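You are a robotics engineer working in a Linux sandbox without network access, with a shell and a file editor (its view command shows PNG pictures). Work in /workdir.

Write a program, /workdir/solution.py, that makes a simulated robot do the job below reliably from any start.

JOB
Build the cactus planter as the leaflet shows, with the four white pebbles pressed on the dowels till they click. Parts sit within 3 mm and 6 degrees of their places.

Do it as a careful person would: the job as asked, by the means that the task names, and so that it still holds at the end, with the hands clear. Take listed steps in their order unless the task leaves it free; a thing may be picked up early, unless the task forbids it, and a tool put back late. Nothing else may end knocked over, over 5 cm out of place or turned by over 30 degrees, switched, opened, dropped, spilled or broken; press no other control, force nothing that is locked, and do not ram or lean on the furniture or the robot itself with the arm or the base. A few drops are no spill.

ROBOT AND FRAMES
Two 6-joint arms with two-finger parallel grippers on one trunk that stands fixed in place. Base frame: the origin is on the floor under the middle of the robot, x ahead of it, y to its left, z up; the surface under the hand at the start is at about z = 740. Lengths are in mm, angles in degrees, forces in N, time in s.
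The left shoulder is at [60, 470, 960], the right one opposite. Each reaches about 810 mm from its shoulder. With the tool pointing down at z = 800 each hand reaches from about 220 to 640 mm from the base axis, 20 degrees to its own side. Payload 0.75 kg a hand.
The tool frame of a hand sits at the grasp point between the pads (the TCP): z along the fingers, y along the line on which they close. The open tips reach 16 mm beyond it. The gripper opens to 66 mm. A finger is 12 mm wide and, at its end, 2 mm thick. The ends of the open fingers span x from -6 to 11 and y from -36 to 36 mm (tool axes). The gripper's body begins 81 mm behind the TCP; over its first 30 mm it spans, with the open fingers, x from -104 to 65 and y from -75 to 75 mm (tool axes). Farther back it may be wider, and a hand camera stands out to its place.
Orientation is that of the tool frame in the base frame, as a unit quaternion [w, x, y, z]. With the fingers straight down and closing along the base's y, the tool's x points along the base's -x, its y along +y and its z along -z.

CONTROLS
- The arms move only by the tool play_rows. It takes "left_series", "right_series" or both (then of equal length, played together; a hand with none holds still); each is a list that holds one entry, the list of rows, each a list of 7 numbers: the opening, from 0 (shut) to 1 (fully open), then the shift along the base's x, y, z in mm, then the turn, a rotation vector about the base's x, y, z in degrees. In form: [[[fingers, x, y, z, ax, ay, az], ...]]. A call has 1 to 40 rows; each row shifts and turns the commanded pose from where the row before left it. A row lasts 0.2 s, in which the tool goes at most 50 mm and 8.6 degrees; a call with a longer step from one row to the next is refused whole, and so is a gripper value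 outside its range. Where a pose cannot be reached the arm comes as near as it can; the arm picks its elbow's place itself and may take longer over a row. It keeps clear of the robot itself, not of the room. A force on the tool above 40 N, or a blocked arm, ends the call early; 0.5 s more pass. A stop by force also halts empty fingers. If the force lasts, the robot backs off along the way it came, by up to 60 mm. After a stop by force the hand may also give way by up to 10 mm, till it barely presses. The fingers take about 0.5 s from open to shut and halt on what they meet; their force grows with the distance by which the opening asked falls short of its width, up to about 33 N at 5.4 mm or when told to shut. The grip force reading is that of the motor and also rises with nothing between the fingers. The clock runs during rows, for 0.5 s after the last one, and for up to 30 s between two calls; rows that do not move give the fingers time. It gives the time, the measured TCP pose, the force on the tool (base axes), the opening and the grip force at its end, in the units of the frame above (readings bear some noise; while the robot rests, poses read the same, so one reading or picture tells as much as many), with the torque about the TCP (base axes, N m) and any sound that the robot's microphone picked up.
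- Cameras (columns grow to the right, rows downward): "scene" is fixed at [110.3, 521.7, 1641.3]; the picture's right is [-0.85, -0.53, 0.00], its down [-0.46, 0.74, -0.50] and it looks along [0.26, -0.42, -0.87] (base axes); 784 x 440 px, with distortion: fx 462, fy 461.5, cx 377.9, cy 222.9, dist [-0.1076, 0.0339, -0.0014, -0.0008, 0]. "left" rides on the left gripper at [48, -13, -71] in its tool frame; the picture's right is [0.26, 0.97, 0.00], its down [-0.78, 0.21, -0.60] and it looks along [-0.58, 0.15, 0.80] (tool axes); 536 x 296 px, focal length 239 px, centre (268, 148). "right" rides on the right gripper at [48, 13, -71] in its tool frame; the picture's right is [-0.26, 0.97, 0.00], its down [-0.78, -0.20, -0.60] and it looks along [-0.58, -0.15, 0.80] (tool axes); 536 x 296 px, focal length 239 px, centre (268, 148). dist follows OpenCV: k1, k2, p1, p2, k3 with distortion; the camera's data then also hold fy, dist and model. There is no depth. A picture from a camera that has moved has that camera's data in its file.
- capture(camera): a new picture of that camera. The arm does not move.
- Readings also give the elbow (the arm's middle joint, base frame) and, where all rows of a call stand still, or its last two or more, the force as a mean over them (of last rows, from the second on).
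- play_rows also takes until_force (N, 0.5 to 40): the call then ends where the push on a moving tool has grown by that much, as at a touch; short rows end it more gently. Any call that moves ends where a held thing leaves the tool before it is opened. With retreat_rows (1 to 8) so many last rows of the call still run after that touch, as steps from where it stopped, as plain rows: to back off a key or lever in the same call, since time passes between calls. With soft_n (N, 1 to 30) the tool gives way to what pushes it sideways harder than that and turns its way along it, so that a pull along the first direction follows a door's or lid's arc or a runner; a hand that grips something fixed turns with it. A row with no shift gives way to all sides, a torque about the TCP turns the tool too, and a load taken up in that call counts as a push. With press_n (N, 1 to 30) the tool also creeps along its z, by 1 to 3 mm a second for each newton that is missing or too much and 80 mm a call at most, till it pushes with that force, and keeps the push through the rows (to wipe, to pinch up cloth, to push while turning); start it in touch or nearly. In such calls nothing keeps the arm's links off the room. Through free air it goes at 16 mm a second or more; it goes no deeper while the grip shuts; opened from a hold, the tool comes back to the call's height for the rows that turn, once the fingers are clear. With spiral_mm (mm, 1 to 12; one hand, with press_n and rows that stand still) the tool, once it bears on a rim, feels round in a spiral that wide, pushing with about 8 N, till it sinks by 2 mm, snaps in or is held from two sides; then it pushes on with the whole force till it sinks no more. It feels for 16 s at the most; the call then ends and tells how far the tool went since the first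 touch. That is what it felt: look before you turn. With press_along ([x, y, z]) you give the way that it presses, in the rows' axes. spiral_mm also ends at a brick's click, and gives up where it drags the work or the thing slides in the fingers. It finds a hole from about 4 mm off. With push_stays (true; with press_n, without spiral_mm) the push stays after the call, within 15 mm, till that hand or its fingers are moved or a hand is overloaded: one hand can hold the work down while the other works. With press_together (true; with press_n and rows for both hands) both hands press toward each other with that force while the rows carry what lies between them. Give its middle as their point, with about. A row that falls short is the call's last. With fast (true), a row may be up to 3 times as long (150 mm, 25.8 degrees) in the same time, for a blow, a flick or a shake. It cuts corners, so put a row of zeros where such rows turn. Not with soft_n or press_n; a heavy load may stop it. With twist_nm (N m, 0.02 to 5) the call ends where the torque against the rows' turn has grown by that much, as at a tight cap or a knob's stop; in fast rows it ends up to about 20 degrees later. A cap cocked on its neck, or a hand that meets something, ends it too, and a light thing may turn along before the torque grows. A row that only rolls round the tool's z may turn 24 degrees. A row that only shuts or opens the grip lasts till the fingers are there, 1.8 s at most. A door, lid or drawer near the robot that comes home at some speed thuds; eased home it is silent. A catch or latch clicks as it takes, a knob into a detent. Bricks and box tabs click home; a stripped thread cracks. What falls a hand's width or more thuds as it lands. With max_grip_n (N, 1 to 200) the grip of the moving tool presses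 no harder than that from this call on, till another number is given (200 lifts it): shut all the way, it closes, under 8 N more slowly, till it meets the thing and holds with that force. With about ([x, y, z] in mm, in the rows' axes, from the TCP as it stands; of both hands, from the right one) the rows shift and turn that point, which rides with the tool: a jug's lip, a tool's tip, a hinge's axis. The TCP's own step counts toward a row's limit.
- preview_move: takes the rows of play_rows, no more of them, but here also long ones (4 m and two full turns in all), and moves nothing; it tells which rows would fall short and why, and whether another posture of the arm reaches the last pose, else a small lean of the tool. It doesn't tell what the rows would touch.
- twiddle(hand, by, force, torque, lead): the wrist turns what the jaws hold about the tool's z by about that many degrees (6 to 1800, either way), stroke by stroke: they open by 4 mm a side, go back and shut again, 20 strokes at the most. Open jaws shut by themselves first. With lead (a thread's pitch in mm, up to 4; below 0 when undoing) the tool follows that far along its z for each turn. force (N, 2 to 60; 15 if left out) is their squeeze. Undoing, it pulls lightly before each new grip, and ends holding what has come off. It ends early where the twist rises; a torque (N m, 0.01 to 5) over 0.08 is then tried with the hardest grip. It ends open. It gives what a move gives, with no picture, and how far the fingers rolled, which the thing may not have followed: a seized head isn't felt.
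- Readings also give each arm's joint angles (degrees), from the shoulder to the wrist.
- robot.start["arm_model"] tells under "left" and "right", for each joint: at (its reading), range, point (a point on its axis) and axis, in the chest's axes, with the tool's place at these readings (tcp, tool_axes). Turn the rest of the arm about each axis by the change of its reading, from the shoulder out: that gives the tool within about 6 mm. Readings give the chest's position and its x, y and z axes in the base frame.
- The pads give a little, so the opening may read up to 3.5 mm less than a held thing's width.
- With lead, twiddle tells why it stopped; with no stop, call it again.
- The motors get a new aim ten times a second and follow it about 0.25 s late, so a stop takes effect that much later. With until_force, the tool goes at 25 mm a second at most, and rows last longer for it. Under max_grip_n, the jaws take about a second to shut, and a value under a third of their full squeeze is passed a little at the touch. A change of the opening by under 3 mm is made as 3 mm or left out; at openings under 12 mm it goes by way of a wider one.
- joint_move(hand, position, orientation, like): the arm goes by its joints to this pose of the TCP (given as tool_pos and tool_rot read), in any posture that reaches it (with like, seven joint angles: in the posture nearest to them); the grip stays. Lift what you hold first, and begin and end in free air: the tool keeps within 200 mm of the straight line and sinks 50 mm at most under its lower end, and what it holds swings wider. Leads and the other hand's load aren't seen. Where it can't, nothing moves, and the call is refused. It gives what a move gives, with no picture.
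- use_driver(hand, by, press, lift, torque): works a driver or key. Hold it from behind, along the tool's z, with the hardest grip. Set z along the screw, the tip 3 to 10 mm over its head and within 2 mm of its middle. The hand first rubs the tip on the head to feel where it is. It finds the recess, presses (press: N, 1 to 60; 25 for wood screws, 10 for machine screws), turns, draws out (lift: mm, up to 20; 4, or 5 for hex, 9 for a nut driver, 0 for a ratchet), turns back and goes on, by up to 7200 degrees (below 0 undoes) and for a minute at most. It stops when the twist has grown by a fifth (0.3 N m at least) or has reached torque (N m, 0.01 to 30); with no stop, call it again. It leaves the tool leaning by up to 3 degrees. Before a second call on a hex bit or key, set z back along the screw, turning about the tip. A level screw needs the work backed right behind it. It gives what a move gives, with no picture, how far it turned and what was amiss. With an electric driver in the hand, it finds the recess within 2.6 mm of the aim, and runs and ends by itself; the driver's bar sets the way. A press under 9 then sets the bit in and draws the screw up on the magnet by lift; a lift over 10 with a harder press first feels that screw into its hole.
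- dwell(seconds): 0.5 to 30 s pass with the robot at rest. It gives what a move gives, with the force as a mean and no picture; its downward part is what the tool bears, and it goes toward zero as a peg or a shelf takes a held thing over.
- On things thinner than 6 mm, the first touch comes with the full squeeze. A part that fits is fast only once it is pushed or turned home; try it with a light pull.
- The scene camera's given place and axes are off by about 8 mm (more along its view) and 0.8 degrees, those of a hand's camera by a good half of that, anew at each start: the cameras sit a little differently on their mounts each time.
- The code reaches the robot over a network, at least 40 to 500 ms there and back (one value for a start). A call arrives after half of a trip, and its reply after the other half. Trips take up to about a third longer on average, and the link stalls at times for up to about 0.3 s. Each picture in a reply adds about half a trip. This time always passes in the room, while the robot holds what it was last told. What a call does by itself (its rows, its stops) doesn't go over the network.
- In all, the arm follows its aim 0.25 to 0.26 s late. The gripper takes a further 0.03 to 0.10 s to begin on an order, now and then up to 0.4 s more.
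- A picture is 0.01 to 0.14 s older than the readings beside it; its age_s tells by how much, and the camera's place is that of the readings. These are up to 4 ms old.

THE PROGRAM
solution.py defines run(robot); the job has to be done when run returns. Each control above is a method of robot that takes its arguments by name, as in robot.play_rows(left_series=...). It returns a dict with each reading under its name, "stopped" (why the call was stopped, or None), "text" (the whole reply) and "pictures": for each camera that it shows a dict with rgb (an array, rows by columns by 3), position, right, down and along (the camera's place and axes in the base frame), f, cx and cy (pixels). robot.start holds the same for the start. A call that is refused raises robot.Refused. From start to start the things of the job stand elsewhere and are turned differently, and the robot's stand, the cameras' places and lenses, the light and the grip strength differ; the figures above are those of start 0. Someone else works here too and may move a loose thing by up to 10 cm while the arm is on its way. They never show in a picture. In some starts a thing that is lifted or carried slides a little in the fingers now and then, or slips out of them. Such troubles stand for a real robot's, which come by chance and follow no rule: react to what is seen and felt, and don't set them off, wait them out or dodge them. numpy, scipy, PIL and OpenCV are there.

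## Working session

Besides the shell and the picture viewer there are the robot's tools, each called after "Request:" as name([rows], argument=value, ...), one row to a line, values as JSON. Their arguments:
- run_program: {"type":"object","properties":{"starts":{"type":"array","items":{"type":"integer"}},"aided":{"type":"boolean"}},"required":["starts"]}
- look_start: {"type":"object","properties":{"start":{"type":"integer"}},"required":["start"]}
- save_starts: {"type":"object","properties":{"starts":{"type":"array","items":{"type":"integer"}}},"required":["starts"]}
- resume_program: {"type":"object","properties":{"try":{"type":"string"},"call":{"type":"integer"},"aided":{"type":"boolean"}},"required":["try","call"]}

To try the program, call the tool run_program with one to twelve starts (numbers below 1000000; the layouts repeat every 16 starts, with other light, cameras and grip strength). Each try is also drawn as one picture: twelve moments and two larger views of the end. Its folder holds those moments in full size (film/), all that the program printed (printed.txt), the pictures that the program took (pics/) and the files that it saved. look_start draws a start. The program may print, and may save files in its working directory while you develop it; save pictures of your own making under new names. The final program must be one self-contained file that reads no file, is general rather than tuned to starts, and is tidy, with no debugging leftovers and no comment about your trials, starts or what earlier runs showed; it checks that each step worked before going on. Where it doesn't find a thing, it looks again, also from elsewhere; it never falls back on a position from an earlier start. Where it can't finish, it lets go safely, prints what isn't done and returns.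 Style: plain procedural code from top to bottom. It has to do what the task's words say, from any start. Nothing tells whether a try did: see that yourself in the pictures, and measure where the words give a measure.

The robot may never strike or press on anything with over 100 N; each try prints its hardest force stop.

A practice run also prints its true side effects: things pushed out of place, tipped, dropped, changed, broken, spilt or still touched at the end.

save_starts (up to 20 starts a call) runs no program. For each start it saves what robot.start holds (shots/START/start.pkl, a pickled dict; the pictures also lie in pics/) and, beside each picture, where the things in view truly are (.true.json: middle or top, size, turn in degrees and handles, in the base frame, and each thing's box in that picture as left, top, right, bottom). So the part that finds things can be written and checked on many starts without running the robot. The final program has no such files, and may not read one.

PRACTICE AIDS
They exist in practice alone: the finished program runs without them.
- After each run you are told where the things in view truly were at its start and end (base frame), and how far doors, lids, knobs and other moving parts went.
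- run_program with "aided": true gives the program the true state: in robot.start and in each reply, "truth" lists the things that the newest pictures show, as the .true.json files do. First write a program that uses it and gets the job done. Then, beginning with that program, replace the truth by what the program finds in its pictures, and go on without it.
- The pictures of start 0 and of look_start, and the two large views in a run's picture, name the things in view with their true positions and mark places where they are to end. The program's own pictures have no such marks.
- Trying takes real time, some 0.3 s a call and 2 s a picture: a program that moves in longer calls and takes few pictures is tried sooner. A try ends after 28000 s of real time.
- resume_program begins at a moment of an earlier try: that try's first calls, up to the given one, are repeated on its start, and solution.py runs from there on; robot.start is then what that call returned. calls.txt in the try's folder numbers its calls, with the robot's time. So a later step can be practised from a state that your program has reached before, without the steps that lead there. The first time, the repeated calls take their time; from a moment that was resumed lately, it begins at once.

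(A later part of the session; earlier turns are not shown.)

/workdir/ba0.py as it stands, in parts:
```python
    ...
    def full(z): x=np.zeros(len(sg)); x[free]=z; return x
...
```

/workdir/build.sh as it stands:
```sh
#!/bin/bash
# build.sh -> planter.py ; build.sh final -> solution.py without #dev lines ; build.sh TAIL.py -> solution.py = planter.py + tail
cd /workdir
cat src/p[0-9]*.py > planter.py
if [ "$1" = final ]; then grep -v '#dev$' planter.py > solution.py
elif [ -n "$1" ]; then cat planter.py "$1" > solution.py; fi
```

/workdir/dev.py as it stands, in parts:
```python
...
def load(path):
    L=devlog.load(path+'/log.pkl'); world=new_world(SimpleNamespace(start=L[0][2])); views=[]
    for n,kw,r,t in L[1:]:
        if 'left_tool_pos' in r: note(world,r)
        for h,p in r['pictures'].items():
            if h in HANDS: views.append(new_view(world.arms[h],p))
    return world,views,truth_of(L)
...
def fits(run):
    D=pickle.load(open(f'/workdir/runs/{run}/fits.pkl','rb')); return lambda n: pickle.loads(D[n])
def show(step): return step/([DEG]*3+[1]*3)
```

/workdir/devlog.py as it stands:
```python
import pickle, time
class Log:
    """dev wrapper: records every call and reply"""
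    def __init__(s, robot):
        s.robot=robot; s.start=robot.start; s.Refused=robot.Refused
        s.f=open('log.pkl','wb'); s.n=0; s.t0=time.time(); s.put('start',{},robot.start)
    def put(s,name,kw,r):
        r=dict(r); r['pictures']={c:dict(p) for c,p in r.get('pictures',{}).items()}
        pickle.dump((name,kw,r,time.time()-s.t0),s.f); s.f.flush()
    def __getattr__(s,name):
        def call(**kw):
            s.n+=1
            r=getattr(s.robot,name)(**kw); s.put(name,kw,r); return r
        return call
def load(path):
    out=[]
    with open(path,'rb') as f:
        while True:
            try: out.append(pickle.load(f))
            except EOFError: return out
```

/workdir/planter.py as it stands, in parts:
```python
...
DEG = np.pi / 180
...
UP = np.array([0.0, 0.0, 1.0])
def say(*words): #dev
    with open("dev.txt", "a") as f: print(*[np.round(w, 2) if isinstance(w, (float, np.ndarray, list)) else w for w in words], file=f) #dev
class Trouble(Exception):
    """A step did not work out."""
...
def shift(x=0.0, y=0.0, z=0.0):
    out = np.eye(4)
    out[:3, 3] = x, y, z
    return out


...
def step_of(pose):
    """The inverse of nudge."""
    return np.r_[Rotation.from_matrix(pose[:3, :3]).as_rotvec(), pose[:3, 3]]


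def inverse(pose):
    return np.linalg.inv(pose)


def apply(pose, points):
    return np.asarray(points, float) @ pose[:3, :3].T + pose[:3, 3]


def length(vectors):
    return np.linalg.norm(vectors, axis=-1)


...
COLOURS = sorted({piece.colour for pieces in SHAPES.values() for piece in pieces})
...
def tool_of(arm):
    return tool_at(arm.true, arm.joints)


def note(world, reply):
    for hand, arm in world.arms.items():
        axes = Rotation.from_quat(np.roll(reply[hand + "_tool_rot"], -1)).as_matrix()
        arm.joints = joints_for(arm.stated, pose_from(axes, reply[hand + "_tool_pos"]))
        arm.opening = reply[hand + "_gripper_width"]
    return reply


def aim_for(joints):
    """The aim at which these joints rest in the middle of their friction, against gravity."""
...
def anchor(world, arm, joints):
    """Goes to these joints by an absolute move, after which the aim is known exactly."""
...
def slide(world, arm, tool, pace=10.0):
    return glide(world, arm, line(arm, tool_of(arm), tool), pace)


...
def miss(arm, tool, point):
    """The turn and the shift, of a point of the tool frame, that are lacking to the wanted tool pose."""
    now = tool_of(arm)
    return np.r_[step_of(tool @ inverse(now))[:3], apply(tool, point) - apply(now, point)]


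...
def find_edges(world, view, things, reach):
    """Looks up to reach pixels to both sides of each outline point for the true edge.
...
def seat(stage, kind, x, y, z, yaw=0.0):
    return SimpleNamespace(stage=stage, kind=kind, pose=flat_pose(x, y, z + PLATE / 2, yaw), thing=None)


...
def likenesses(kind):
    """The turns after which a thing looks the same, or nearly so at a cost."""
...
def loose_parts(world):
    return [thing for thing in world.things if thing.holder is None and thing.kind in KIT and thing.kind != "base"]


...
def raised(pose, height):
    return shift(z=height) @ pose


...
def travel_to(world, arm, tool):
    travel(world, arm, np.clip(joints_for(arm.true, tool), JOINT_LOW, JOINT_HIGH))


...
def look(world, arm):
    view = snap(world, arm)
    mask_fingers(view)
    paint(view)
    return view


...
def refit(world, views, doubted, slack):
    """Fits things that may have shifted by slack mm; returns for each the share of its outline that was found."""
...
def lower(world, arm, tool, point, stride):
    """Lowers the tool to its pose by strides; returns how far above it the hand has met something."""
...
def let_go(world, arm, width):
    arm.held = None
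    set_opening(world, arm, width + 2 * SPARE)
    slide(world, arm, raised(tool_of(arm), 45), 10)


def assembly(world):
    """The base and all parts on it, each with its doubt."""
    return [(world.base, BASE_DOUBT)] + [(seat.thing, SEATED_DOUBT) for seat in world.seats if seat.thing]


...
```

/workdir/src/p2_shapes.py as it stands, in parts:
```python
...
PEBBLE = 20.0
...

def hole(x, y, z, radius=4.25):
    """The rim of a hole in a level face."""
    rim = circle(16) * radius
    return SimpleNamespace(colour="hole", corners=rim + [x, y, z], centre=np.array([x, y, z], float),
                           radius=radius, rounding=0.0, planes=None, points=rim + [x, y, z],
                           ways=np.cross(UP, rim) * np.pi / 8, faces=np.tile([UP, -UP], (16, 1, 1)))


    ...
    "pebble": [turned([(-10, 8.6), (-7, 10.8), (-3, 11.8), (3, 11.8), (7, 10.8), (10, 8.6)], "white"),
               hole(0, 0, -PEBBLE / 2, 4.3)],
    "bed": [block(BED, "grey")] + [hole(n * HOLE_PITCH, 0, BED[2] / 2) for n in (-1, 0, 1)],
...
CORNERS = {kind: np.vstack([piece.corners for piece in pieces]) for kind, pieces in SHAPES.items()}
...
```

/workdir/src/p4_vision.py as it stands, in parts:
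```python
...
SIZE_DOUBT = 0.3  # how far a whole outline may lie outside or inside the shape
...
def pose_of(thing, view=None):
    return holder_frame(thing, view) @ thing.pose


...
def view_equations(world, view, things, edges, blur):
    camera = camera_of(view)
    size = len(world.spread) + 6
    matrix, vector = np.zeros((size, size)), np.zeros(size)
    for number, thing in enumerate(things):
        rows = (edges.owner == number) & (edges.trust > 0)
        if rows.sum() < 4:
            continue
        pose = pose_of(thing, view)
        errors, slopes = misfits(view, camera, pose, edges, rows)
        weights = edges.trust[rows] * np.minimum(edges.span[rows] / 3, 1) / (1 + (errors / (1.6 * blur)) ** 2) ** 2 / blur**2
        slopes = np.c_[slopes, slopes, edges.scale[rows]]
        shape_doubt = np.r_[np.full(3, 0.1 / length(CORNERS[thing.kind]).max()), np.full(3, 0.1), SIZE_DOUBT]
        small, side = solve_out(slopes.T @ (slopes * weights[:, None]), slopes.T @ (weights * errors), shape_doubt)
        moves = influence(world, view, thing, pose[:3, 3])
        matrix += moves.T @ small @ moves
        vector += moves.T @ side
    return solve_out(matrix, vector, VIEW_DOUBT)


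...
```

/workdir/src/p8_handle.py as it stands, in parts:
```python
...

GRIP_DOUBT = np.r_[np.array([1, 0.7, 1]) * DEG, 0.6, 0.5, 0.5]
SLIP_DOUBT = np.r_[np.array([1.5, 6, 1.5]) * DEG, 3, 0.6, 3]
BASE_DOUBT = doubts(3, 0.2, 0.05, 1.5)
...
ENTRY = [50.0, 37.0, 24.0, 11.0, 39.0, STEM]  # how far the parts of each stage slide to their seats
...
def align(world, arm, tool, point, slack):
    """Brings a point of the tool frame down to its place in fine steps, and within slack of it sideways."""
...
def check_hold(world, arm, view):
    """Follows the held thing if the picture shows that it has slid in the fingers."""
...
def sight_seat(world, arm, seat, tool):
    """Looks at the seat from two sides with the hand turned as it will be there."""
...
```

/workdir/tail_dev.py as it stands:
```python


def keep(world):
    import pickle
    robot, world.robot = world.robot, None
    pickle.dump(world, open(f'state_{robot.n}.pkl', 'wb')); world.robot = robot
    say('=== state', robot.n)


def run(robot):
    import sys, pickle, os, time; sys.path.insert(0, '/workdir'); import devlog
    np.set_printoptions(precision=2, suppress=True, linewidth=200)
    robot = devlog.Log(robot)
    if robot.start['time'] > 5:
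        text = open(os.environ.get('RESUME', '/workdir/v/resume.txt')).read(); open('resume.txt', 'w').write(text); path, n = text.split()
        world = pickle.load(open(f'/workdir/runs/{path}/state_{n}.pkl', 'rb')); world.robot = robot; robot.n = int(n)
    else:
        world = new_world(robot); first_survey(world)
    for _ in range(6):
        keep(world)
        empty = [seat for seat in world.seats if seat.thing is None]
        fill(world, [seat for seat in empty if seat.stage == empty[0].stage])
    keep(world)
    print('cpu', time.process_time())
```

View /workdir/runs/016_start46/film/11_528s.png

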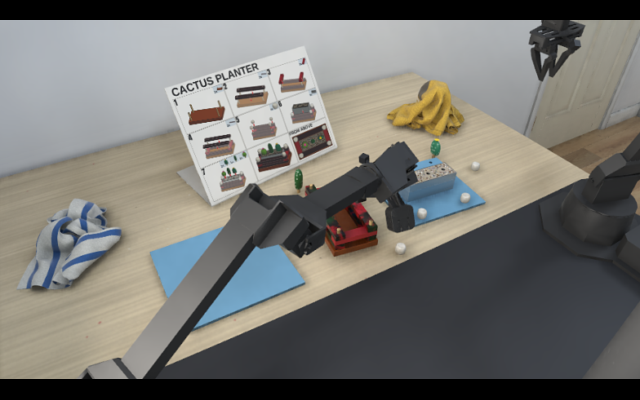

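```bash
cd /workdir && python - <<'E'
from dev import *
L=devlog.load('runs/016_start46/log.pkl')
for i in list(range(104,192))+[203,219,254]:
    n,kw,r,t=L[i]
    s=[t for t in r.get('truth',[]) if t['name']=='short slat' and t['centre'][1]<-70 or t['name']=='short slat' and t['centre'][0]<300]
    b=[t for t in r.get('truth',[]) if t['name']=='planter base']
    print(i+62,n[:4],list(r['pictures']),[(t['centre'],t['yaw'],t['tilt'],t['foot_top_z']) for t in s],[(t['centre'][:2],t['yaw']) for t in b], r.get('right_ft_force'))
E
```

```text
166 play [] [] [([415.0, -72.0], 171.0)] [-1.4, -2.6, 1.9]
167 play [] [] [([415.0, -72.0], 171.0)] [0.5, 2.2, 2.0]
168 capt ['right'] [] [([415.0, -72.0], 171.0)] None
169 play [] [] [([415.0, -72.0], 171.0)] [2.9, 9.5, -2.9]
170 capt ['right'] [] [([415.0, -72.0], 171.0)] None
171 play [] [] [([415.0, -72.0], 171.0)] [6.1, 7.0, -2.0]
172 play [] [] [([415.0, -72.0], 171.0)] [-4.6, -5.2, 0.9]
173 capt ['right'] [] [([415.0, -72.0], 171.0)] None
174 play [] [([541.0, -158.0, 818.0], -99.0, 2, [811.0, 826.0])] [([415.0, -72.0], 171.0)] [-7.3, -3.0, 0.5]
175 capt ['right'] [([541.0, -158.0, 818.0], -99.0, 2, [811.0, 826.0])] [([415.0, -72.0], 171.0)] None
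176 play [] [([499.0, -82.0, 843.0], -99.0, 2, [835.0, 851.0])] [([415.0, -72.0], 171.0)] [8.5, 4.8, -1.3]
177 play [] [([499.0, -85.0, 824.0], -99.0, 2, [817.0, 832.0])] [([415.0, -72.0], 171.0)] [0.3, 0.2, 0.8]
178 capt ['right'] [([499.0, -85.0, 824.0], -99.0, 2, [817.0, 832.0])] [([415.0, -72.0], 171.0)] None
179 play [] [([497.0, -84.0, 820.0], -98.0, 2, [812.0, 827.0])] [([415.0, -72.0], 171.0)] [-0.1, 0.8, 0.6]
180 play [] [([497.0, -84.0, 817.0], -98.0, 2, [809.0, 825.0])] [([415.0, -72.0], 171.0)] [-5.3, -2.9, 1.0]
181 play [] [([498.0, -84.0, 817.0], -98.0, 2, [809.0, 824.0])] [([415.0, -72.0], 171.0)] [-3.2, -2.1, -0.2]
182 play [] [([500.0, -83.0, 814.0], -99.0, 2, [807.0, 821.0])] [([415.0, -72.0], 171.0)] [-5.3, -4.1, 5.1]
183 play [] [([500.0, -83.0, 814.0], -99.0, 2, [807.0, 821.0])] [([415.0, -72.0], 171.0)] [-5.4, -4.7, 9.7]
184 play [] [([500.0, -83.0, 839.0], -99.0, 2, [832.0, 846.0])] [([415.0, -72.0], 171.0)] [0.6, 0.5, -2.9]
185 play [] [([498.0, -85.0, 824.0], -99.0, 3, [815.0, 833.0])] [([415.0, -72.0], 171.0)] [-2.7, -1.3, 0.9]
186 capt ['right'] [([498.0, -85.0, 824.0], -99.0, 3, [815.0, 833.0])] [([415.0, -72.0], 171.0)] None
187 play [] [([499.0, -83.0, 822.0], -99.0, 3, [814.0, 831.0])] [([415.0, -72.0], 171.0)] [-1.5, -1.9, 2.0]
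188 play [] [([499.0, -84.0, 819.0], -99.0, 3, [811.0, 828.0])] [([415.0, -72.0], 171.0)] [0.8, 2.4, 1.2]
189 play [] [([496.0, -85.0, 815.0], -98.0, 3, [806.0, 824.0])] [([415.0, -72.0], 171.0)] [-7.2, -3.7, 0.9]
190 play [] [([499.0, -83.0, 816.0], -99.0, 3, [808.0, 825.0])] [([415.0, -72.0], 171.0)] [-3.4, -1.8, 1.7]
191 play [] [([499.0, -83.0, 817.0], -99.0, 3, [808.0, 825.0])] [([415.0, -72.0], 171.0)] [1.6, 1.3, 0.5]
192 play [] [([498.0, -84.0, 816.0], -99.0, 3, [807.0, 825.0])] [([415.0, -72.0], 171.0)] [-1.1, -0.8, 0.3]
193 play [] [([500.0, -83.0, 815.0], -99.0, 3, [807.0, 823.0])] [([415.0, -72.0], 171.0)] [-2.8, -3.4, 7.1]
194 play [] [([501.0, -83.0, 840.0], -99.0, 3, [832.0, 848.0])] [([415.0, -72.0], 171.0)] [2.2, 2.1, -3.7]
195 play [] [([497.0, -87.0, 824.0], -98.0, 3, [815.0, 833.0])] [([415.0, -72.0], 171.0)] [-6.0, -3.9, 1.0]
196 capt ['right'] [([497.0, -87.0, 824.0], -98.0, 3, [815.0, 833.0])] [([415.0, -72.0], 171.0)] None
197 play [] [([498.0, -86.0, 821.0], -98.0, 3, [812.0, 830.0])] [([415.0, -72.0], 171.0)] [-3.8, -2.2, 2.0]
198 play [] [([499.0, -85.0, 820.0], -99.0, 3, [812.0, 828.0])] [([415.0, -72.0], 171.0)] [-1.2, -1.1, 2.3]
199 play [] [([498.0, -86.0, 818.0], -99.0, 3, [810.0, 827.0])] [([415.0, -72.0], 171.0)] [-1.0, -1.2, 1.0]
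200 play [] [([500.0, -85.0, 815.0], -99.0, 3, [807.0, 823.0])] [([415.0, -72.0], 171.0)] [-1.2, -1.9, 5.3]
201 play [] [([501.0, -85.0, 814.0], -99.0, 3, [807.0, 821.0])] [([415.0, -72.0], 171.0)] [-7.7, -7.4, 12.0]
202 play [] [([501.0, -86.0, 839.0], -99.0, 3, [832.0, 846.0])] [([415.0, -72.0], 171.0)] [0.6, 0.3, -3.6]
203 play [] [([501.0, -82.0, 827.0], -99.0, 3, [819.0, 834.0])] [([415.0, -72.0], 171.0)] [-1.1, -1.0, 1.9]
204 capt ['right'] [([501.0, -82.0, 827.0], -99.0, 3, [819.0, 834.0])] [([415.0, -72.0], 171.0)] None
205 play [] [([498.0, -84.0, 820.0], -99.0, 2, [812.0, 828.0])] [([415.0, -72.0], 171.0)] [-2.5, -2.4, 0.7]
206 play [] [([498.0, -82.0, 819.0], -98.0, 3, [811.0, 826.0])] [([415.0, -72.0], 171.0)] [0.2, 0.9, 0.8]
207 play [] [([498.0, -81.0, 814.0], -98.0, 2, [807.0, 821.0])] [([415.0, -72.0], 171.0)] [-7.3, -4.8, 5.3]
208 play [] [([500.0, -80.0, 814.0], -99.0, 2, [807.0, 821.0])] [([415.0, -72.0], 171.0)] [-5.5, -4.3, 10.6]
209 play [] [([500.0, -81.0, 840.0], -99.0, 3, [833.0, 847.0])] [([415.0, -72.0], 171.0)] [2.3, 1.8, -2.5]
210 play [] [([499.0, -86.0, 825.0], -98.0, 2, [817.0, 832.0])] [([415.0, -72.0], 171.0)] [-6.3, -5.3, -0.3]
211 capt ['right'] [([499.0, -85.0, 825.0], -98.0, 2, [817.0, 832.0])] [([415.0, -72.0], 171.0)] None
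212 play [] [([500.0, -84.0, 821.0], -98.0, 2, [814.0, 828.0])] [([415.0, -72.0], 171.0)] [-4.0, -2.7, 0.8]
213 play [] [([500.0, -84.0, 819.0], -98.0, 2, [812.0, 826.0])] [([415.0, -72.0], 171.0)] [-1.8, -1.7, 1.6]
214 play [] [([502.0, -83.0, 814.0], -99.0, 3, [807.0, 821.0])] [([415.0, -72.0], 171.0)] [0.8, -0.4, 3.9]
215 play [] [([502.0, -82.0, 814.0], -99.0, 2, [807.0, 821.0])] [([415.0, -72.0], 171.0)] [-7.3, -6.9, 11.2]
216 play [] [([502.0, -83.0, 840.0], -99.0, 3, [833.0, 847.0])] [([415.0, -72.0], 171.0)] [1.4, 0.2, -3.4]
217 play [] [([496.0, -86.0, 825.0], -98.0, 3, [817.0, 833.0])] [([415.0, -72.0], 171.0)] [-3.7, -3.3, 1.0]
218 capt ['right'] [([496.0, -86.0, 825.0], -98.0, 3, [817.0, 833.0])] [([415.0, -72.0], 171.0)] None
219 play [] [([497.0, -83.0, 823.0], -98.0, 2, [815.0, 830.0])] [([415.0, -72.0], 171.0)] [-1.1, -0.8, 2.0]
220 play [] [([498.0, -83.0, 819.0], -99.0, 3, [812.0, 826.0])] [([415.0, -72.0], 171.0)] [-0.1, -0.3, 2.2]
221 play [] [([496.0, -85.0, 817.0], -98.0, 2, [810.0, 825.0])] [([415.0, -72.0], 171.0)] [-3.5, -2.4, 0.9]
222 play [] [([497.0, -83.0, 817.0], -99.0, 2, [809.0, 824.0])] [([415.0, -72.0], 171.0)] [-1.6, -0.8, 1.8]
223 play [] [([497.0, -83.0, 813.0], -99.0, 2, [806.0, 820.0])] [([415.0, -72.0], 171.0)] [-5.0, -4.2, 7.1]
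224 play [] [([498.0, -83.0, 813.0], -99.0, 2, [806.0, 820.0])] [([415.0, -72.0], 171.0)] [-5.6, -6.8, 12.3]
225 play [] [([498.0, -83.0, 840.0], -99.0, 2, [833.0, 847.0])] [([415.0, -72.0], 171.0)] [6.7, 5.0, -2.2]
226 play [] [([498.0, -88.0, 825.0], -98.0, 3, [818.0, 833.0])] [([415.0, -72.0], 171.0)] [-3.4, -2.1, 0.8]
227 capt ['right'] [([499.0, -88.0, 825.0], -98.0, 3, [818.0, 833.0])] [([415.0, -72.0], 171.0)] None
228 play [] [([498.0, -87.0, 821.0], -98.0, 2, [814.0, 828.0])] [([415.0, -72.0], 171.0)] [-2.3, -2.0, 0.9]
229 play [] [([497.0, -88.0, 818.0], -98.0, 2, [810.0, 825.0])] [([415.0, -72.0], 171.0)] [-5.0, -4.2, 0.6]
230 play [] [([497.0, -86.0, 817.0], -98.0, 2, [810.0, 824.0])] [([415.0, -72.0], 171.0)] [-3.5, -3.2, 0.9]
231 play [] [([498.0, -87.0, 817.0], -98.0, 2, [809.0, 824.0])] [([415.0, -72.0], 171.0)] [-4.3, -2.7, 0.3]
232 play [] [([500.0, -85.0, 814.0], -99.0, 3, [807.0, 821.0])] [([415.0, -72.0], 171.0)] [-1.6, -2.8, 5.3]
233 play [] [([500.0, -85.0, 814.0], -99.0, 2, [807.0, 821.0])] [([415.0, -72.0], 172.0)] [-5.8, -5.5, 8.9]
234 play [] [([501.0, -85.0, 840.0], -99.0, 3, [833.0, 848.0])] [([415.0, -72.0], 172.0)] [5.7, 4.6, -1.9]
235 play [] [([500.0, -81.0, 828.0], -98.0, 3, [820.0, 835.0])] [([415.0, -72.0], 172.0)] [1.2, -0.5, 1.7]
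236 capt ['right'] [([500.0, -81.0, 828.0], -98.0, 3, [820.0, 835.0])] [([415.0, -72.0], 172.0)] None
237 play [] [([498.0, -81.0, 822.0], -99.0, 2, [814.0, 829.0])] [([415.0, -72.0], 172.0)] [-0.7, -1.3, 1.5]
238 play [] [([497.0, -82.0, 817.0], -98.0, 2, [809.0, 824.0])] [([415.0, -72.0], 172.0)] [-4.7, -4.1, 2.2]
239 play [] [([500.0, -80.0, 817.0], -98.0, 3, [810.0, 825.0])] [([415.0, -72.0], 172.0)] [-2.5, -1.2, 1.7]
240 play [] [([499.0, -81.0, 816.0], -98.0, 2, [809.0, 823.0])] [([415.0, -72.0], 172.0)] [-4.3, -3.0, 0.4]
241 play [] [([499.0, -80.0, 814.0], -99.0, 3, [807.0, 821.0])] [([415.0, -72.0], 172.0)] [-2.6, -2.8, 4.2]
242 play [] [([500.0, -79.0, 814.0], -99.0, 3, [807.0, 821.0])] [([415.0, -72.0], 172.0)] [-4.5, -5.4, 10.3]
243 play [] [([500.0, -80.0, 841.0], -99.0, 3, [834.0, 848.0])] [([415.0, -72.0], 172.0)] [0.5, 0.8, -2.7]
244 play [] [([499.0, -82.0, 828.0], -99.0, 3, [821.0, 836.0])] [([415.0, -72.0], 172.0)] [-2.2, -1.8, 1.0]
245 play [] [([497.0, -83.0, 816.0], -99.0, 2, [808.0, 825.0])] [([415.0, -72.0], 172.0)] [-5.0, -3.9, 0.8]
246 play [] [([499.0, -83.0, 814.0], -98.0, 2, [806.0, 821.0])] [([415.0, -72.0], 172.0)] [-5.7, -5.3, 9.4]
247 play [] [([500.0, -84.0, 810.0], -97.0, 18, [798.0, 822.0])] [([415.0, -72.0], 172.0)] [-5.6, -3.1, 1.2]
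248 play [] [([500.0, -84.0, 810.0], -97.0, 18, [798.0, 822.0])] [([415.0, -72.0], 172.0)] [0.6, 0.4, -2.9]
249 capt ['right'] [([500.0, -84.0, 810.0], -97.0, 18, [798.0, 822.0])] [([415.0, -72.0], 172.0)] None
250 play [] [([500.0, -84.0, 810.0], -97.0, 18, [798.0, 822.0])] [([415.0, -72.0], 172.0)] [2.4, 0.1, 0.9]
251 play [] [([500.0, -84.0, 810.0], -97.0, 18, [798.0, 822.0])] [([415.0, -72.0], 172.0)] [2.6, -0.1, 0.7]
252 capt ['left'] [([500.0, -84.0, 810.0], -97.0, 18, [798.0, 822.0])] [([415.0, -72.0], 172.0)] None
253 play [] [([500.0, -84.0, 810.0], -97.0, 18, [798.0, 822.0])] [([415.0, -72.0], 172.0)] [1.8, -0.4, 0.4]
265 capt ['left'] [([500.0, -84.0, 810.0], -97.0, 18, [798.0, 822.0])] [([415.0, -72.0], 172.0)] None
281 capt ['left'] [([497.0, -84.0, 777.0], -99.0, 0, [771.0, 784.0])] [([415.0, -72.0], 172.0)] None
316 capt ['left'] [([497.0, -84.0, 777.0], -99.0, 0, [771.0, 784.0])] [([415.0, -72.0], 171.0)] None
```

```bash
cd /workdir && cat > t4.py <<'E'
from dev import *
import planter
F=fits('016_start46')
for n in (66,71,73,99,104,106,133,137,139,161,163,168,170,252,254,259,261,285,290):
    w,views,a,k=F(n); t=a[0][0][0]
    refit(w,views,*a)
    e=find_edges(w,views[0],[t],3.9); h=(e.colour==COLOURS.index('hole'))&(e.trust>.5); o=(e.colour!=COLOURS.index('hole'))&(e.trust>.5)
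    print(n,t.kind,'held' if t.holder else '',h.sum(),np.mean(e.off[h]/e.scale[h]).round(2) if h.any() else None, np.std(e.off[h]/e.scale[h]).round(2) if h.any() else None,'| body',np.mean(e.off[o]/e.scale[o]).round(2),np.std(e.off[o]/e.scale[o]).round(2), e.scale.mean().round(2))
E
python t4.py; rm -f dev.txt
```

```text
66 long slat  16 0.23 0.26 | body -0.13 0.09 1.82
71 long slat held 10 0.08 0.2 | body -0.12 0.1 2.17
73 long slat held 10 0.07 0.16 | body -0.03 0.04 2.16
99 long slat  10 0.18 0.61 | body -0.07 0.11 1.96
104 long slat held 9 0.23 0.67 | body -0.09 0.12 2.41
106 long slat held 4 -0.51 0.15 | body -0.12 0.06 2.4
133 short slat  32 0.18 0.59 | body -0.08 0.14 2.03
137 short slat held 30 0.27 0.49 | body -0.01 0.12 2.38
139 short slat held 19 0.19 0.33 | body -0.19 0.09 2.4
161 short slat  32 0.65 0.25 | body -0.29 0.37 1.33
163 short slat  32 0.61 0.26 | body -0.15 0.4 1.81
168 short slat held 30 0.51 0.4 | body -0.19 0.34 2.23
170 short slat held 26 0.27 0.64 | body -0.22 0.12 2.25
252 long slat  16 0.13 0.17 | body -0.13 0.1 1.61
254 long slat  16 0.13 0.19 | body -0.12 0.09 1.83
259 long slat held 6 -0.06 0.11 | body -0.13 0.21 2.24
261 long slat held 6 -0.08 0.07 | body -0.07 0.04 2.23
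285 long slat  15 0.16 0.43 | body -0.08 0.08 1.9
290 long slat held 13 0.32 0.4 | body -0.07 0.09 2.42
```

```bash
cd /workdir && python - <<'E'
s=open('src/p2_shapes.py').read()
s=s.replace("def hole(x, y, z, radius=4.25):","def hole(x, y, z, radius=4.6):").replace("hole(0, 0, -PEBBLE / 2, 4.3)","hole(0, 0, -PEBBLE / 2, 4.4)")
open('src/p2_shapes.py','w').write(s)
s=open('src/p4_vision.py').read()
s=s.replace("""        slopes = np.c_[slopes, slopes, edges.scale[rows]]
        shape_doubt = np.r_[np.full(3, 0.1 / length(CORNERS[thing.kind]).max()), np.full(3, 0.1), SIZE_DOUBT]
""","""        holes = edges.colour[rows] == COLOURS.index("hole")
        slopes = np.c_[slopes, slopes, edges.scale[rows] * holes, edges.scale[rows] * ~holes]
        shape_doubt = np.r_[np.full(3, 0.1 / length(CORNERS[thing.kind]).max()), np.full(3, 0.1), SIZE_DOUBT, SIZE_DOUBT]
""")
open('src/p4_vision.py','w').write(s)
s=open('src/p8_handle.py').read()
s=s.replace("GRIP_DOUBT = np.r_[np.array([1, 0.7, 1]) * DEG, 0.6, 0.5, 0.5]","GRIP_DOUBT = np.r_[np.array([0.5, 0.7, 0.7]) * DEG, 0.6, 0.5, 0.5]")
s=s.replace("SLIP_DOUBT = np.r_[np.array([1.5, 6, 1.5]) * DEG, 3, 0.6, 3]","SLIP_DOUBT = np.r_[np.array([0.5, 6, 0.5]) * DEG, 3, 0.4, 3]")
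open('src/p8_handle.py','w').write(s)
E
cat > tail_exp.py <<'E'


def truth(reply, thing):
    c = pose_of(thing)[:3, 3]
    t = min(reply['truth'], key=lambda t: length(np.array(t['centre']) - c)); b = [t for t in reply['truth'] if t['name'] == 'planter base']
    return t['centre'], t['yaw'], t['tilt'], [(t['centre'][:2], t['yaw']) for t in b]


def fit_in(world, seat, way):
    arm, thing, base = way.arm, way.thing, world.base
    entry = ENTRY[seat.stage]
    turns = likenesses(thing.kind)[0]
    target = seat.pose @ turns[length((base.pose @ seat.pose @ turns - way.goal).reshape(-1, 16)).argmin()]
    point = apply(inverse(target) @ seat.pose, [0, 0, CORNERS[thing.kind][:, 2].min()])

    def tool(height, peck=(0, 0)):
        pose = raised(base.pose @ target, height) @ inverse(thing.pose)
        ahead = np.cross(pose[:3, 1], UP)
        return shift(*(peck[0] * ahead + peck[1] * np.cross(UP, ahead))) @ pose

    slide(world, arm, raised(tool_of(arm), 35), 8)
    for peck in [(0, 0), (2, 0), (0, 2), (-2, 0), (0, -2), (0, 0)]:
        sight_seat(world, arm, seat, tool(entry))
        travel_to(world, arm, tool(entry + 28))
        slide(world, arm, tool(entry + 12, peck), 6)
        check_hold(world, arm, look(world, arm))
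        align(world, arm, tool(entry + 5, peck), apply(thing.pose, point), 0.6)
        say('SPIRAL', peck, miss(arm, tool(entry), apply(thing.pose, point))[3:])
        r = note(world, world.robot.play_rows(**{arm.hand + '_series': [[[0] * 7] * 2]}, press_n=6, spiral_mm=4, press_along=[0, 0, -1]))
        say(r['text'][:600].split('\n')[0:2], r['time'], r['stopped']); say('  miss', miss(arm, tool(entry), apply(thing.pose, point))[3:], truth(r, thing), r[arm.hand + '_ft_force'])
        r = note(world, world.robot.play_rows(**{arm.hand + '_series': [[[0] * 7] * 3]}))
        say('  after', miss(arm, tool(entry), apply(thing.pose, point))[3:], truth(r, thing), r[arm.hand + '_ft_force'])
        arm.aim = aim_for(arm.joints)
        slide(world, arm, tool(entry + 25), 8)
        say('  up', miss(arm, tool(entry + 25), apply(thing.pose, point))[3:])
        anchor(world, arm, arm.joints)
    raise SystemExit
E
cat tail_dev.py >> tail_exp.py; sed -i 's/raise SystemExit/raise Trouble("done")/' tail_exp.py; ./build.sh tail_exp.py; echo "016_start46 158" > v/resume.txt; head -5 runs/016_start46/calls.txt; tail -2 runs/016_start46/calls.txt
```

```text
1 0.9 s joint_move
2 4.5 s play_rows
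3 5.4 s joint_move
4 9.6 s play_rows
5 12.3 s play_rows
315 528.2 s play_rows
316 528.3 s capture
```

Request:
resume_program(try="016_start46", call=158, aided=true)

```text
start 46: the program crashed; ended at 361 s after 30 calls; force stops 0; side effects: planter short0 is still touched; picture: runs/017_start46/film.png
truly, at the start (base frame, mm): planter base middle [415.0, -73.0, 774.0], turned 171.0 degrees; long slat middle [410.0, 111.0, 754.0], turned 0.0 degrees; long slat middle [410.0, 163.0, 754.0], turned 0.0 degrees; long slat middle [410.0, 267.0, 754.0], turned 0.0 degrees; long slat middle [359.0, 317.0, 754.0], turned 179.0 degrees; short slat middle [343.0, 29.0, 746.0], turned -175.0 degrees; short slat middle [371.0, 397.0, 746.0], turned 177.0 degrees; gravel bed middle [410.0, -329.0, 774.0], turned -95.0 degrees; round pebble cactus middle [335.0, -198.0, 765.0], turned 142.0 degrees; tall pebble cactus middle [566.0, -46.0, 775.0], turned 132.0 degrees; flat pebble cactus middle [521.0, -457.0, 771.0], turned -180.0 degrees; pebble finial middle [423.0, -522.0, 750.0], turned 93.0 degrees; pebble finial middle [326.0, -387.0, 758.0], turned 84.0 degrees; pebble finial middle [270.0, -142.0, 750.0], turned -15.0 degrees; pebble finial middle [332.0, -253.0, 758.0], turned -21.0 degrees; slat board middle [410.0, 215.0, 744.0], turned -90.0 degrees
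truly, at the end (base frame, mm): planter base middle [415.0, -74.0, 774.0], turned 171.0 degrees; long slat middle [409.0, -112.0, 764.0], turned -9.0 degrees; long slat middle [421.0, -37.0, 764.0], turned 171.0 degrees; long slat middle [410.0, 267.0, 754.0], turned 0.0 degrees; long slat middle [359.0, 317.0, 754.0], turned 179.0 degrees; short slat middle [497.0, -86.0, 778.0], turned -99.0 degrees; short slat middle [333.0, -62.0, 777.0], turned -98.0 degrees; gravel bed middle [410.0, -329.0, 774.0], turned -95.0 degrees; round pebble cactus middle [335.0, -198.0, 765.0], turned 142.0 degrees; tall pebble cactus middle [566.0, -46.0, 775.0], turned 132.0 degrees; flat pebble cactus middle [521.0, -457.0, 771.0], turned -180.0 degrees; pebble finial middle [423.0, -522.0, 750.0], turned 93.0 degrees; pebble finial middle [326.0, -387.0, 758.0], turned 84.0 degrees; pebble finial middle [270.0, -142.0, 750.0], turned -15.0 degrees; pebble finial middle [332.0, -253.0, 758.0], turned -21.0 degrees; leaflet middle [752.0, -19.0, 873.0], turned -79.0 degrees
Traceback (most recent call last):
  File "solution.py", line 1612, in run
    fill(world, [seat for seat in empty if seat.stage == empty[0].stage])
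    ~~~~^^^^^^^^^^^^^^^^^^^^^^^^^^^^^^^^^^^^^^^^^^^^^^^^^^^^^^^^^^^^^^^^^
  File "solution.py", line 1553, in fill
    fit_in(world, min(own, key=lambda seat: length((world.base.pose @ seat.pose - way.goal)[:3, 3])), way)
    ~~~~~~^^^^^^^^^^^^^^^^^^^^^^^^^^^^^^^^^^^^^^^^^^^^^^^^^^^^^^^^^^^^^^^^^^^^^^^^^^^^^^^^^^^^^^^^^^^^^^^^
  File "solution.py", line 1583, in fit_in
    say(r['text'][:600].split('\n')[0:2], r['time'], r['stopped']); say('  miss', miss(arm, tool(entry), apply(thing.pose, point))[3:], truth(r, thing), r[arm.hand + '_ft_force'])
    ~~~^^^^^^^^^^^^^^^^^^^^^^^^^^^^^^^^^^^^^^^^^^^^^^^^^^^^^^^^^^^
  File "solution.py", line 25, in say
    with open("dev.txt", "a") as f: print(*[np.round(w, 2) if isinstance(w, (float, np.ndarray, list)) else w for w in words], file=f) #dev
                                            ~~~~~~~~^^^^^^
numpy._core._exceptions._UFuncNoLoopError: ufunc 'multiply' did not contain a loop with signature matching types (dtype('<U37'), dtype('float64')) -> None
```

```bash
cd /workdir && python - <<'E'
from dev import *
L=devlog.load('runs/017_start46/log.pkl'); print(L[-1][1]); print(L[-1][2]['text']); print({k:v for k,v in L[-1][2].items() if k not in('text','truth','pictures')})
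E
tail -5 runs/017_start46/dev.txt
sed -i "s/say(r\['text'\]\[:600\].split('\\\\n')\[0:2\], /say(r['text'].split('time:')[0], /" tail_exp.py; grep -n "r\['text" tail_exp.py | cut -c1-100; ./build.sh tail_exp.py
```

```text
{'right_series': [[[0, 0, 0, 0, 0, 0, 0], [0, 0, 0, 0, 0, 0, 0]]], 'press_n': 6, 'spiral_mm': 4, 'press_along': [0, 0, -1]}
time: 361.4
left_tool_pos: [329.2, 556.8, 1055.9]
left_tool_rot: [0.007, -0.001, 1.0, 0.002]
left_ft_force: [-0.4, 0.7, -0.1]
left_mean force: [0.23, -0.09, 0.0]
left_ft_torque: [-0.04, 0.03, 0.03]
left_gripper_width: 38.1
left_gripper_force: 0.0
left_joint angles: [-17.8, -14.9, 0.0, 106.8, 0.0, 87.4, -17.8]
left_elbow: [41.0, 464.1, 1265.1]
right_tool_pos: [498.9, -85.1, 791.1]
right_tool_rot: [0.105, -0.622, 0.77, 0.099]
right_ft_force: [-1.0, -1.3, 1.3]
right_mean force: [-0.2, -0.07, 5.17]
right_ft_torque: [0.06, -0.06, 0.0]
right_gripper_width: 21.0
right_gripper_force: 24.7
right_joint angles: [37.3, 50.2, 0.0, 64.1, 14.3, 54.6, -47.8]
right_elbow: [274.1, -307.1, 1106.0]
right joints allow a turn about the tool's z of: [220.0, -120.0]
the right tool went since the first touch: [-1.7, -1.8, -36.4]
chest position: [-0.0, 0.1, 959.9]
chest axes: [[1.0, 0.0, 0.0], [0.0, 1.0, 0.0], [0.0, 0.0, 1.0]]
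stopped in row 2 (right hand): it sank and bears again, or is held from two sides; the commanded pose is now the measured one
{'stopped': 'stopped in row 2 (right hand): it sank and bears again, or is held from two sides; the commanded pose is now the measured one', 'time': 361.4, 'left_tool_pos': [329.2, 556.8, 1055.9], 'left_tool_rot': [0.007, -0.001, 1.0, 0.002], 'left_ft_force': [-0.4, 0.7, -0.1], 'left_mean force': [0.23, -0.09, 0.0], 'left_ft_torque': [-0.04, 0.03, 0.03], 'left_gripper_width': 38.1, 'left_gripper_force': 0.0, 'left_joint angles': [-17.8, -14.9, 0.0, 106.8, 0.0, 87.4, -17.8], 'left_elbow': [41.0, 464.1, 1265.1], 'right_tool_pos': [498.9, -85.1, 791.1], 'right_tool_rot': [0.105, -0.622, 0.77, 0.099], 'right_ft_force': [-1.0, -1.3, 1.3], 'right_mean force': [-0.2, -0.07, 5.17], 'right_ft_torque': [0.06, -0.06, 0.0], 'right_gripper_width': 21.0, 'right_gripper_force': 24.7, 'right_joint angles': [37.3, 50.2, 0.0, 64.1, 14.3, 54.6, -47.8], 'right_elbow': [274.1, -307.1, 1106.0], "right joints allow a turn about the tool's z of": [220.0, -120.0], 'the right tool went since the first touch': [-1.7, -1.8, -36.4], 'chest position': [-0.0, 0.1, 959.9], 'chest axes': [[1.0, 0.0, 0.0], [0.0, 1.0, 0.0], [0.0, 0.0, 1.0]], 'stopped in row 2 (right hand)': 'it sank and bears again, or is held from two sides; the commanded pose is now the measured one'}
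  align [-0.48  0.19 -0.43] [-0.56 -0.98 -7.96]
  align [ 0.04 -0.48 -0.3 ] [ 2.61  1.28 -1.66]
  align [-0.45  0.54  0.37] [-1.05 -0.08 -0.14]
  align [-0.14  0.4   0.04] [-0.44  0.45 -0.36]
SPIRAL (0, 0) [-0.44  0.45 -5.36]
30:        say(r['text'].split('time:')[0], r['time'], r['stopped']); say('  miss', miss(arm, tool(e
```

```bash
cd /workdir && python - <<'E'
s=open('tail_exp.py').read()
s=s.replace("say(r['text'].split('time:')[0], r['time'], r['stopped'])","say(r['time'], r['stopped'], r.get(f'the {arm.hand} tool went since the first touch'))")
s=s.replace("say('SPIRAL', peck,","say('SPIRAL', peck, world.robot.dwell(seconds=0.5)['time'],")
s=s.replace("        arm.aim = aim_for(arm.joints)\n","        arm.aim = arm.joints.copy()\n")
s=s.replace('raise Trouble("done")','let_go(world, arm, way.width); raise Trouble("done")')
open('tail_exp.py','w').write(s)
E
./build.sh tail_exp.py
```

```text
(no output)
```

Request:
resume_program(try="016_start46", call=158, aided=true)

```text
start 46: the program crashed; ended at 506 s after 109 calls; force stops 0; side effects: none; picture: runs/018_start46/film.png
truly, at the start (base frame, mm): planter base middle [415.0, -73.0, 774.0], turned 171.0 degrees; long slat middle [410.0, 111.0, 754.0], turned 0.0 degrees; long slat middle [410.0, 163.0, 754.0], turned 0.0 degrees; long slat middle [410.0, 267.0, 754.0], turned 0.0 degrees; long slat middle [359.0, 317.0, 754.0], turned 179.0 degrees; short slat middle [343.0, 29.0, 746.0], turned -175.0 degrees; short slat middle [371.0, 397.0, 746.0], turned 177.0 degrees; gravel bed middle [410.0, -329.0, 774.0], turned -95.0 degrees; round pebble cactus middle [335.0, -198.0, 765.0], turned 142.0 degrees; tall pebble cactus middle [566.0, -46.0, 775.0], turned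 132.0 degrees; flat pebble cactus middle [521.0, -457.0, 771.0], turned -180.0 degrees; pebble finial middle [423.0, -522.0, 750.0], turned 93.0 degrees; pebble finial middle [326.0, -387.0, 758.0], turned 84.0 degrees; pebble finial middle [270.0, -142.0, 750.0], turned -15.0 degrees; pebble finial middle [332.0, -253.0, 758.0], turned -21.0 degrees; slat board middle [410.0, 215.0, 744.0], turned -90.0 degrees
truly, at the end (base frame, mm): planter base middle [429.0, -68.0, 774.0], turned 176.0 degrees; long slat middle [427.0, -106.0, 764.0], turned -4.0 degrees; long slat middle [432.0, -31.0, 764.0], turned 176.0 degrees; long slat middle [410.0, 267.0, 754.0], turned 0.0 degrees; long slat middle [359.0, 317.0, 754.0], turned 179.0 degrees; short slat middle [545.0, -71.0, 746.0], turned -94.0 degrees; short slat middle [347.0, -64.0, 777.0], turned -94.0 degrees; gravel bed middle [410.0, -329.0, 774.0], turned -95.0 degrees; round pebble cactus middle [335.0, -198.0, 765.0], turned 142.0 degrees; tall pebble cactus middle [627.0, -46.0, 751.0], turned 79.0 degrees; flat pebble cactus middle [521.0, -457.0, 771.0], turned -180.0 degrees; pebble finial middle [423.0, -522.0, 750.0], turned 93.0 degrees; pebble finial middle [326.0, -387.0, 758.0], turned 84.0 degrees; pebble finial middle [270.0, -142.0, 750.0], turned -15.0 degrees; pebble finial middle [332.0, -253.0, 758.0], turned -21.0 degrees; leaflet middle [752.0, -19.0, 873.0], turned -79.0 degrees
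Traceback (most recent call last):
  File "solution.py", line 1612, in run
    fill(world, [seat for seat in empty if seat.stage == empty[0].stage])
    ~~~~^^^^^^^^^^^^^^^^^^^^^^^^^^^^^^^^^^^^^^^^^^^^^^^^^^^^^^^^^^^^^^^^^
  File "solution.py", line 1553, in fill
    fit_in(world, min(own, key=lambda seat: length((world.base.pose @ seat.pose - way.goal)[:3, 3])), way)
    ~~~~~~^^^^^^^^^^^^^^^^^^^^^^^^^^^^^^^^^^^^^^^^^^^^^^^^^^^^^^^^^^^^^^^^^^^^^^^^^^^^^^^^^^^^^^^^^^^^^^^^
  File "solution.py", line 1590, in fit_in
    let_go(world, arm, way.width); raise Trouble("done")
                                   ^^^^^^^^^^^^^^^^^^^^^
<run_path>.Trouble: done
```

```bash
cd /workdir && grep -v -e lower -e align runs/018_start46/dev.txt | cut -c1-220
```

```text
=== state 158
take short slat right cost 2.95
  fit 161 short slat [397.95   0.93] [ 0.    0.01  0.07 -0.38  0.45  0.03]
take short slat right cost 2.75
  fit 163 short slat [370.94   0.99] [-0.02 -0.02 -0.11  0.41 -0.79  0.02]
take short slat right cost 2.99
  fit 165 short slat [459.53   0.94] [ 0.    0.02  0.09 -0.33  0.7   0.  ]
  fit 167 short slat [597.2    0.98] [-0.    0.    0.01  0.1  -0.14  0.06]
 grip 21.0 of 22 tilt -28.0 joints [ 68.6   52.    71.45 -32.8   48.47 -91.87]
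  fit 172 short slat [472.39   0.96] [0.2  0.31 0.19 0.36 0.18 0.04]
  fit 178 short slat [463.11   0.89] [ 0.17 -0.38 -0.1  -0.01  0.14  0.71]
  slid 0.32
  fit 178 base [770.11   0.82] [-0.03  0.02 -0.42  0.08 -0.96  0.05]
  fit 181 short slat [462.44   0.89] [-0.11 -0.52 -0.11 -0.03 -0.05  0.53]
  slid 0.18
SPIRAL (0, 0) 327.4 [ 0.22  0.03 -6.06]
336.7 stopped in row 2 (right hand): it sank and bears again, or is held from two sides; the commanded pose is now the measured one [ -1.7  -2.5 -35.8]
  miss [ 0.97  1.77 35.37] ([497.0, -86.0, 778.0], -98.0, 0, [([415.0, -74.0], 171.0)]) [-0.7 -0.8  0.4]
  after [ 0.97  1.77 35.37] ([497.0, -86.0, 778.0], -98.0, 0, [([415.0, -74.0], 171.0)]) [-0.2 -0.1  0.2]
  up [ -6.32  -4.96 -15.9 ]
  fit 191 short slat [464.38   0.89] [ 0.17 -0.31 -0.07 -0.12  0.1   1.01]
  slid 0.38
  fit 191 base [764.31   0.69] [-0.02  0.01  1.61 -2.47 -1.16 -0.01]
  fit 194 short slat [471.19   0.86] [-0.1  -0.17 -0.05 -0.05 -0.06  0.51]
  slid 0.15
SPIRAL (2, 0) 359.5 [ 0.54  1.81 -4.17]
367.2 stopped in row 2 (right hand): it sank and bears again, or is held from two sides; the commanded pose is now the measured one [-3.5 -1.1 -8.5]
  miss [1.6  0.75 7.92] ([500.0, -83.0, 805.0], -98.0, 7, [([418.0, -72.0], 173.0)]) [-1.3 -0.9  0.1]
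  after [1.74 0.86 7.83] ([499.0, -83.0, 805.0], -98.0, 7, [([418.0, -72.0], 173.0)]) [-1.6 -1.2 -0.9]
  up [ -6.55  -4.65 -17.71]
  fit 208 short slat [464.45   0.92] [ 0.08 -7.97  0.    0.1   0.16 -1.76]
  slid 1.6
  fit 208 base [769.3    0.63] [-0.02  0.    1.09 -1.08 -1.52 -0.03]
  fit 211 short slat [465.66   0.92] [ 0.24 -1.49 -0.11 -0.52 -0.07  0.23]
  slid 0.23
SPIRAL (0, 2) 386.6 [-2.34 -0.1  -5.59]
404.7 None [-0.4 -0.9 -0.8]
  miss [-4.94 -1.38 -0.09] ([507.0, -78.0, 814.0], -98.0, 0, [([419.0, -70.0], 174.0)]) [ 3.2 -1.3  8.2]
  after [-4.96 -1.51 -0.09] ([508.0, -78.0, 814.0], -98.0, 0, [([419.0, -70.0], 174.0)]) [ 3.7 -0.2  9.3]
  up [ 8.85 -9.49 -1.73]
  fit 223 short slat [468.69   0.9 ] [ 0.08  1.2   0.03 -0.42 -0.07  1.3 ]
  slid 0.7
  fit 223 base [807.53   0.9 ] [ 0.01 -0.01  0.26  0.09  0.31  0.14]
  fit 226 short slat [469.13   0.89] [-0.02 -0.67 -0.11 -0.21 -0.23  0.02]
  slid 0.23
SPIRAL (-2, 0) 424.0 [-0.44 -2.6  -4.37]
438.9 stopped in row 2 (right hand): it sank and bears again, or is held from two sides; the commanded pose is now the measured one [ -3.6 -10.7 -36.7]
  miss [ 1.18  5.95 35.73] ([501.0, -85.0, 778.0], -97.0, 0, [([419.0, -73.0], 172.0)]) [-2.4 -1.4  0.6]
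  after [ 1.27  6.01 35.63] ([501.0, -85.0, 778.0], -97.0, 0, [([419.0, -73.0], 172.0)]) [-1.4 -0.5 -1.1]
  up [ -5.36  -5.91 -16.82]
  fit 238 short slat [460.23   0.92] [ 0.09  1.62 -0.29  0.08  0.07  0.43]
  slid 0.48
  fit 238 base [796.86   0.91] [ 0.    0.    0.35 -2.69  0.24  0.04]
  fit 241 short slat [460.71   0.93] [ 0.07  1.73 -0.22  0.06  0.03 -0.11]
  slid 0.39
SPIRAL (0, -2) 460.5 [ 1.62 -0.8  -3.34]
467.3 stopped in row 2 (right hand): it sank and bears again, or is held from two sides; the commanded pose is now the measured one [  0.   -0.8 -36.1]
  miss [ 0.71 -0.28 35.66] ([505.0, -78.0, 778.0], -95.0, 0, [([422.0, -71.0], 174.0)]) [-3.3 -2.6  0.7]
  after [ 0.9  -0.12 35.65] ([505.0, -79.0, 778.0], -95.0, 0, [([422.0, -71.0], 174.0)]) [-3.  -2.1  0.3]
  up [ -8.38  -5.6  -18.02]
  fit 254 short slat [460.92   0.91] [ 0.1   0.4  -0.01  0.04  0.03  0.38]
  slid 0.17
  fit 254 base [738.97   0.88] [-0.02 -0.    1.14 -4.9  -3.09 -0.  ]
  fit 257 short slat [470.09   0.91] [-0.05 -0.75 -0.26 -0.24 -0.19  0.23]
  slid 0.21
SPIRAL (0, 0) 487.7 [-0.25 -0.08 -2.14]
497.6 stopped in row 2 (right hand): it sank and bears again, or is held from two sides; the commanded pose is now the measured one [ -3.7  -7.3 -36.5]
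  miss [ 2.87  5.94 35.97] ([508.0, -80.0, 778.0], -95.0, 0, [([426.0, -71.0], 174.0)]) [-3.2 -1.1  1.1]
  after [ 2.87  5.94 35.97] ([508.0, -80.0, 778.0], -95.0, 0, [([426.0, -71.0], 174.0)]) [-2.7 -1.9  0.2]
  up [ -6.38  -5.53 -18.26]
```

```bash
cd /workdir
cat > tail_exp.py <<'E'


def truth(reply, thing):
    c = pose_of(thing)[:3, 3]
    t = min(reply['truth'], key=lambda t: length(np.array(t['centre']) - c)); b = [t for t in reply['truth'] if t['name'] == 'planter base']
    return t['centre'], t['yaw'], t['tilt'], [(t['centre'][:2], t['yaw']) for t in b]


def press(world, arm, force, rows=2, **options):
    r = note(world, world.robot.play_rows(**{arm.hand + '_series': [[[arm.order / 66] + [0] * 6] * rows]}, press_n=force, press_along=[0, 0, -1], **options))
    say('PRESS', force, r['time'], r['stopped'], r.get(f'the {arm.hand} tool went since the first touch'), r[arm.hand + '_ft_force'], r.get(arm.hand + '_mean force'), [(k, v) for k, v in r.items() if 'sound' in k or 'heard' in k or 'click' in str(v) and k != 'text'])
    anchor(world, arm, arm.joints)
    return r


def fit_in(world, seat, way):
    arm, thing, base = way.arm, way.thing, world.base
    entry = ENTRY[seat.stage]
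    turns = likenesses(thing.kind)[0]
    target = seat.pose @ turns[length((base.pose @ seat.pose @ turns - way.goal).reshape(-1, 16)).argmin()]
    point = apply(inverse(target) @ seat.pose, [0, 0, CORNERS[thing.kind][:, 2].min()])

    def tool(height):
        return raised(base.pose @ target, height) @ inverse(thing.pose)

    slide(world, arm, raised(tool_of(arm), 35), 8)
    check_hold(world, arm, look(world, arm))
    for attempt in range(3):
        sight_seat(world, arm, seat, tool(entry))
        travel_to(world, arm, tool(entry + 28))
        slide(world, arm, tool(entry + 12), 6)
        check_hold(world, arm, look(world, arm))
        align(world, arm, tool(entry + 5), apply(thing.pose, point), 0.6)
        say('aligned', miss(arm, tool(entry), apply(thing.pose, point))[3:], truth(world.robot.dwell(seconds=0.5), thing), arm.joints / DEG)
        gap = lower(world, arm, tool(entry - 7), apply(thing.pose, point), 6)
        say(" entry gap", gap, truth(world.robot.dwell(seconds=0.5), thing))
        if gap > 3.5 or thing.kind == 'pebble':
            r = press(world, arm, 25 if thing.kind == 'pebble' else 6, spiral_mm=4)
            say('  miss', miss(arm, tool(0), apply(thing.pose, point))[3:], truth(r, thing))
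        gap = lower(world, arm, tool(-1), apply(thing.pose, point), 12)
        say(" seat gap", gap, truth(world.robot.dwell(seconds=0.5), thing))
        look(world, arm)
        if gap < 4: break
        slide(world, arm, tool(entry + 15), 8)
    let_go(world, arm, way.width)
    thing.holder, thing.pose, seat.thing = base, target, thing
    refit(world, [look(world, arm)], assembly(world)[::-1], 3)
    say(" end", truth(world.robot.dwell(seconds=0.5), thing))
E
sed 's/range(6)/range(8)/' tail_dev.py >> tail_exp.py; ./build.sh tail_exp.py; echo "016_start46 316" > v/resume.txt; python - <<'E'
from dev import *
w=pickle.load(open('runs/016_start46/state_316.pkl','rb'))
for t in loose_parts(w): print(t.kind,show(step_of(t.pose)))
E
```

```text
bed [  -0.47   -0.06   84.81  410.92 -330.1   773.59]
flat cactus [  -0.17    0.05   -1.1   522.6  -457.32  777.52]
round cactus [  -0.01    0.07  105.22  335.69 -198.12  771.46]
tall cactus [ -0.16   0.06 -41.28 567.85 -45.86 783.38]
pebble [  83.77  -42.09  -42.37  424.73 -522.03  751.11]
pebble [  -0.08   -0.01    0.    270.83 -141.7   749.79]
pebble [  -0.01    0.01    0.    326.79 -387.91  757.86]
pebble [  -0.03    0.     -0.    333.19 -253.07  757.77]
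```

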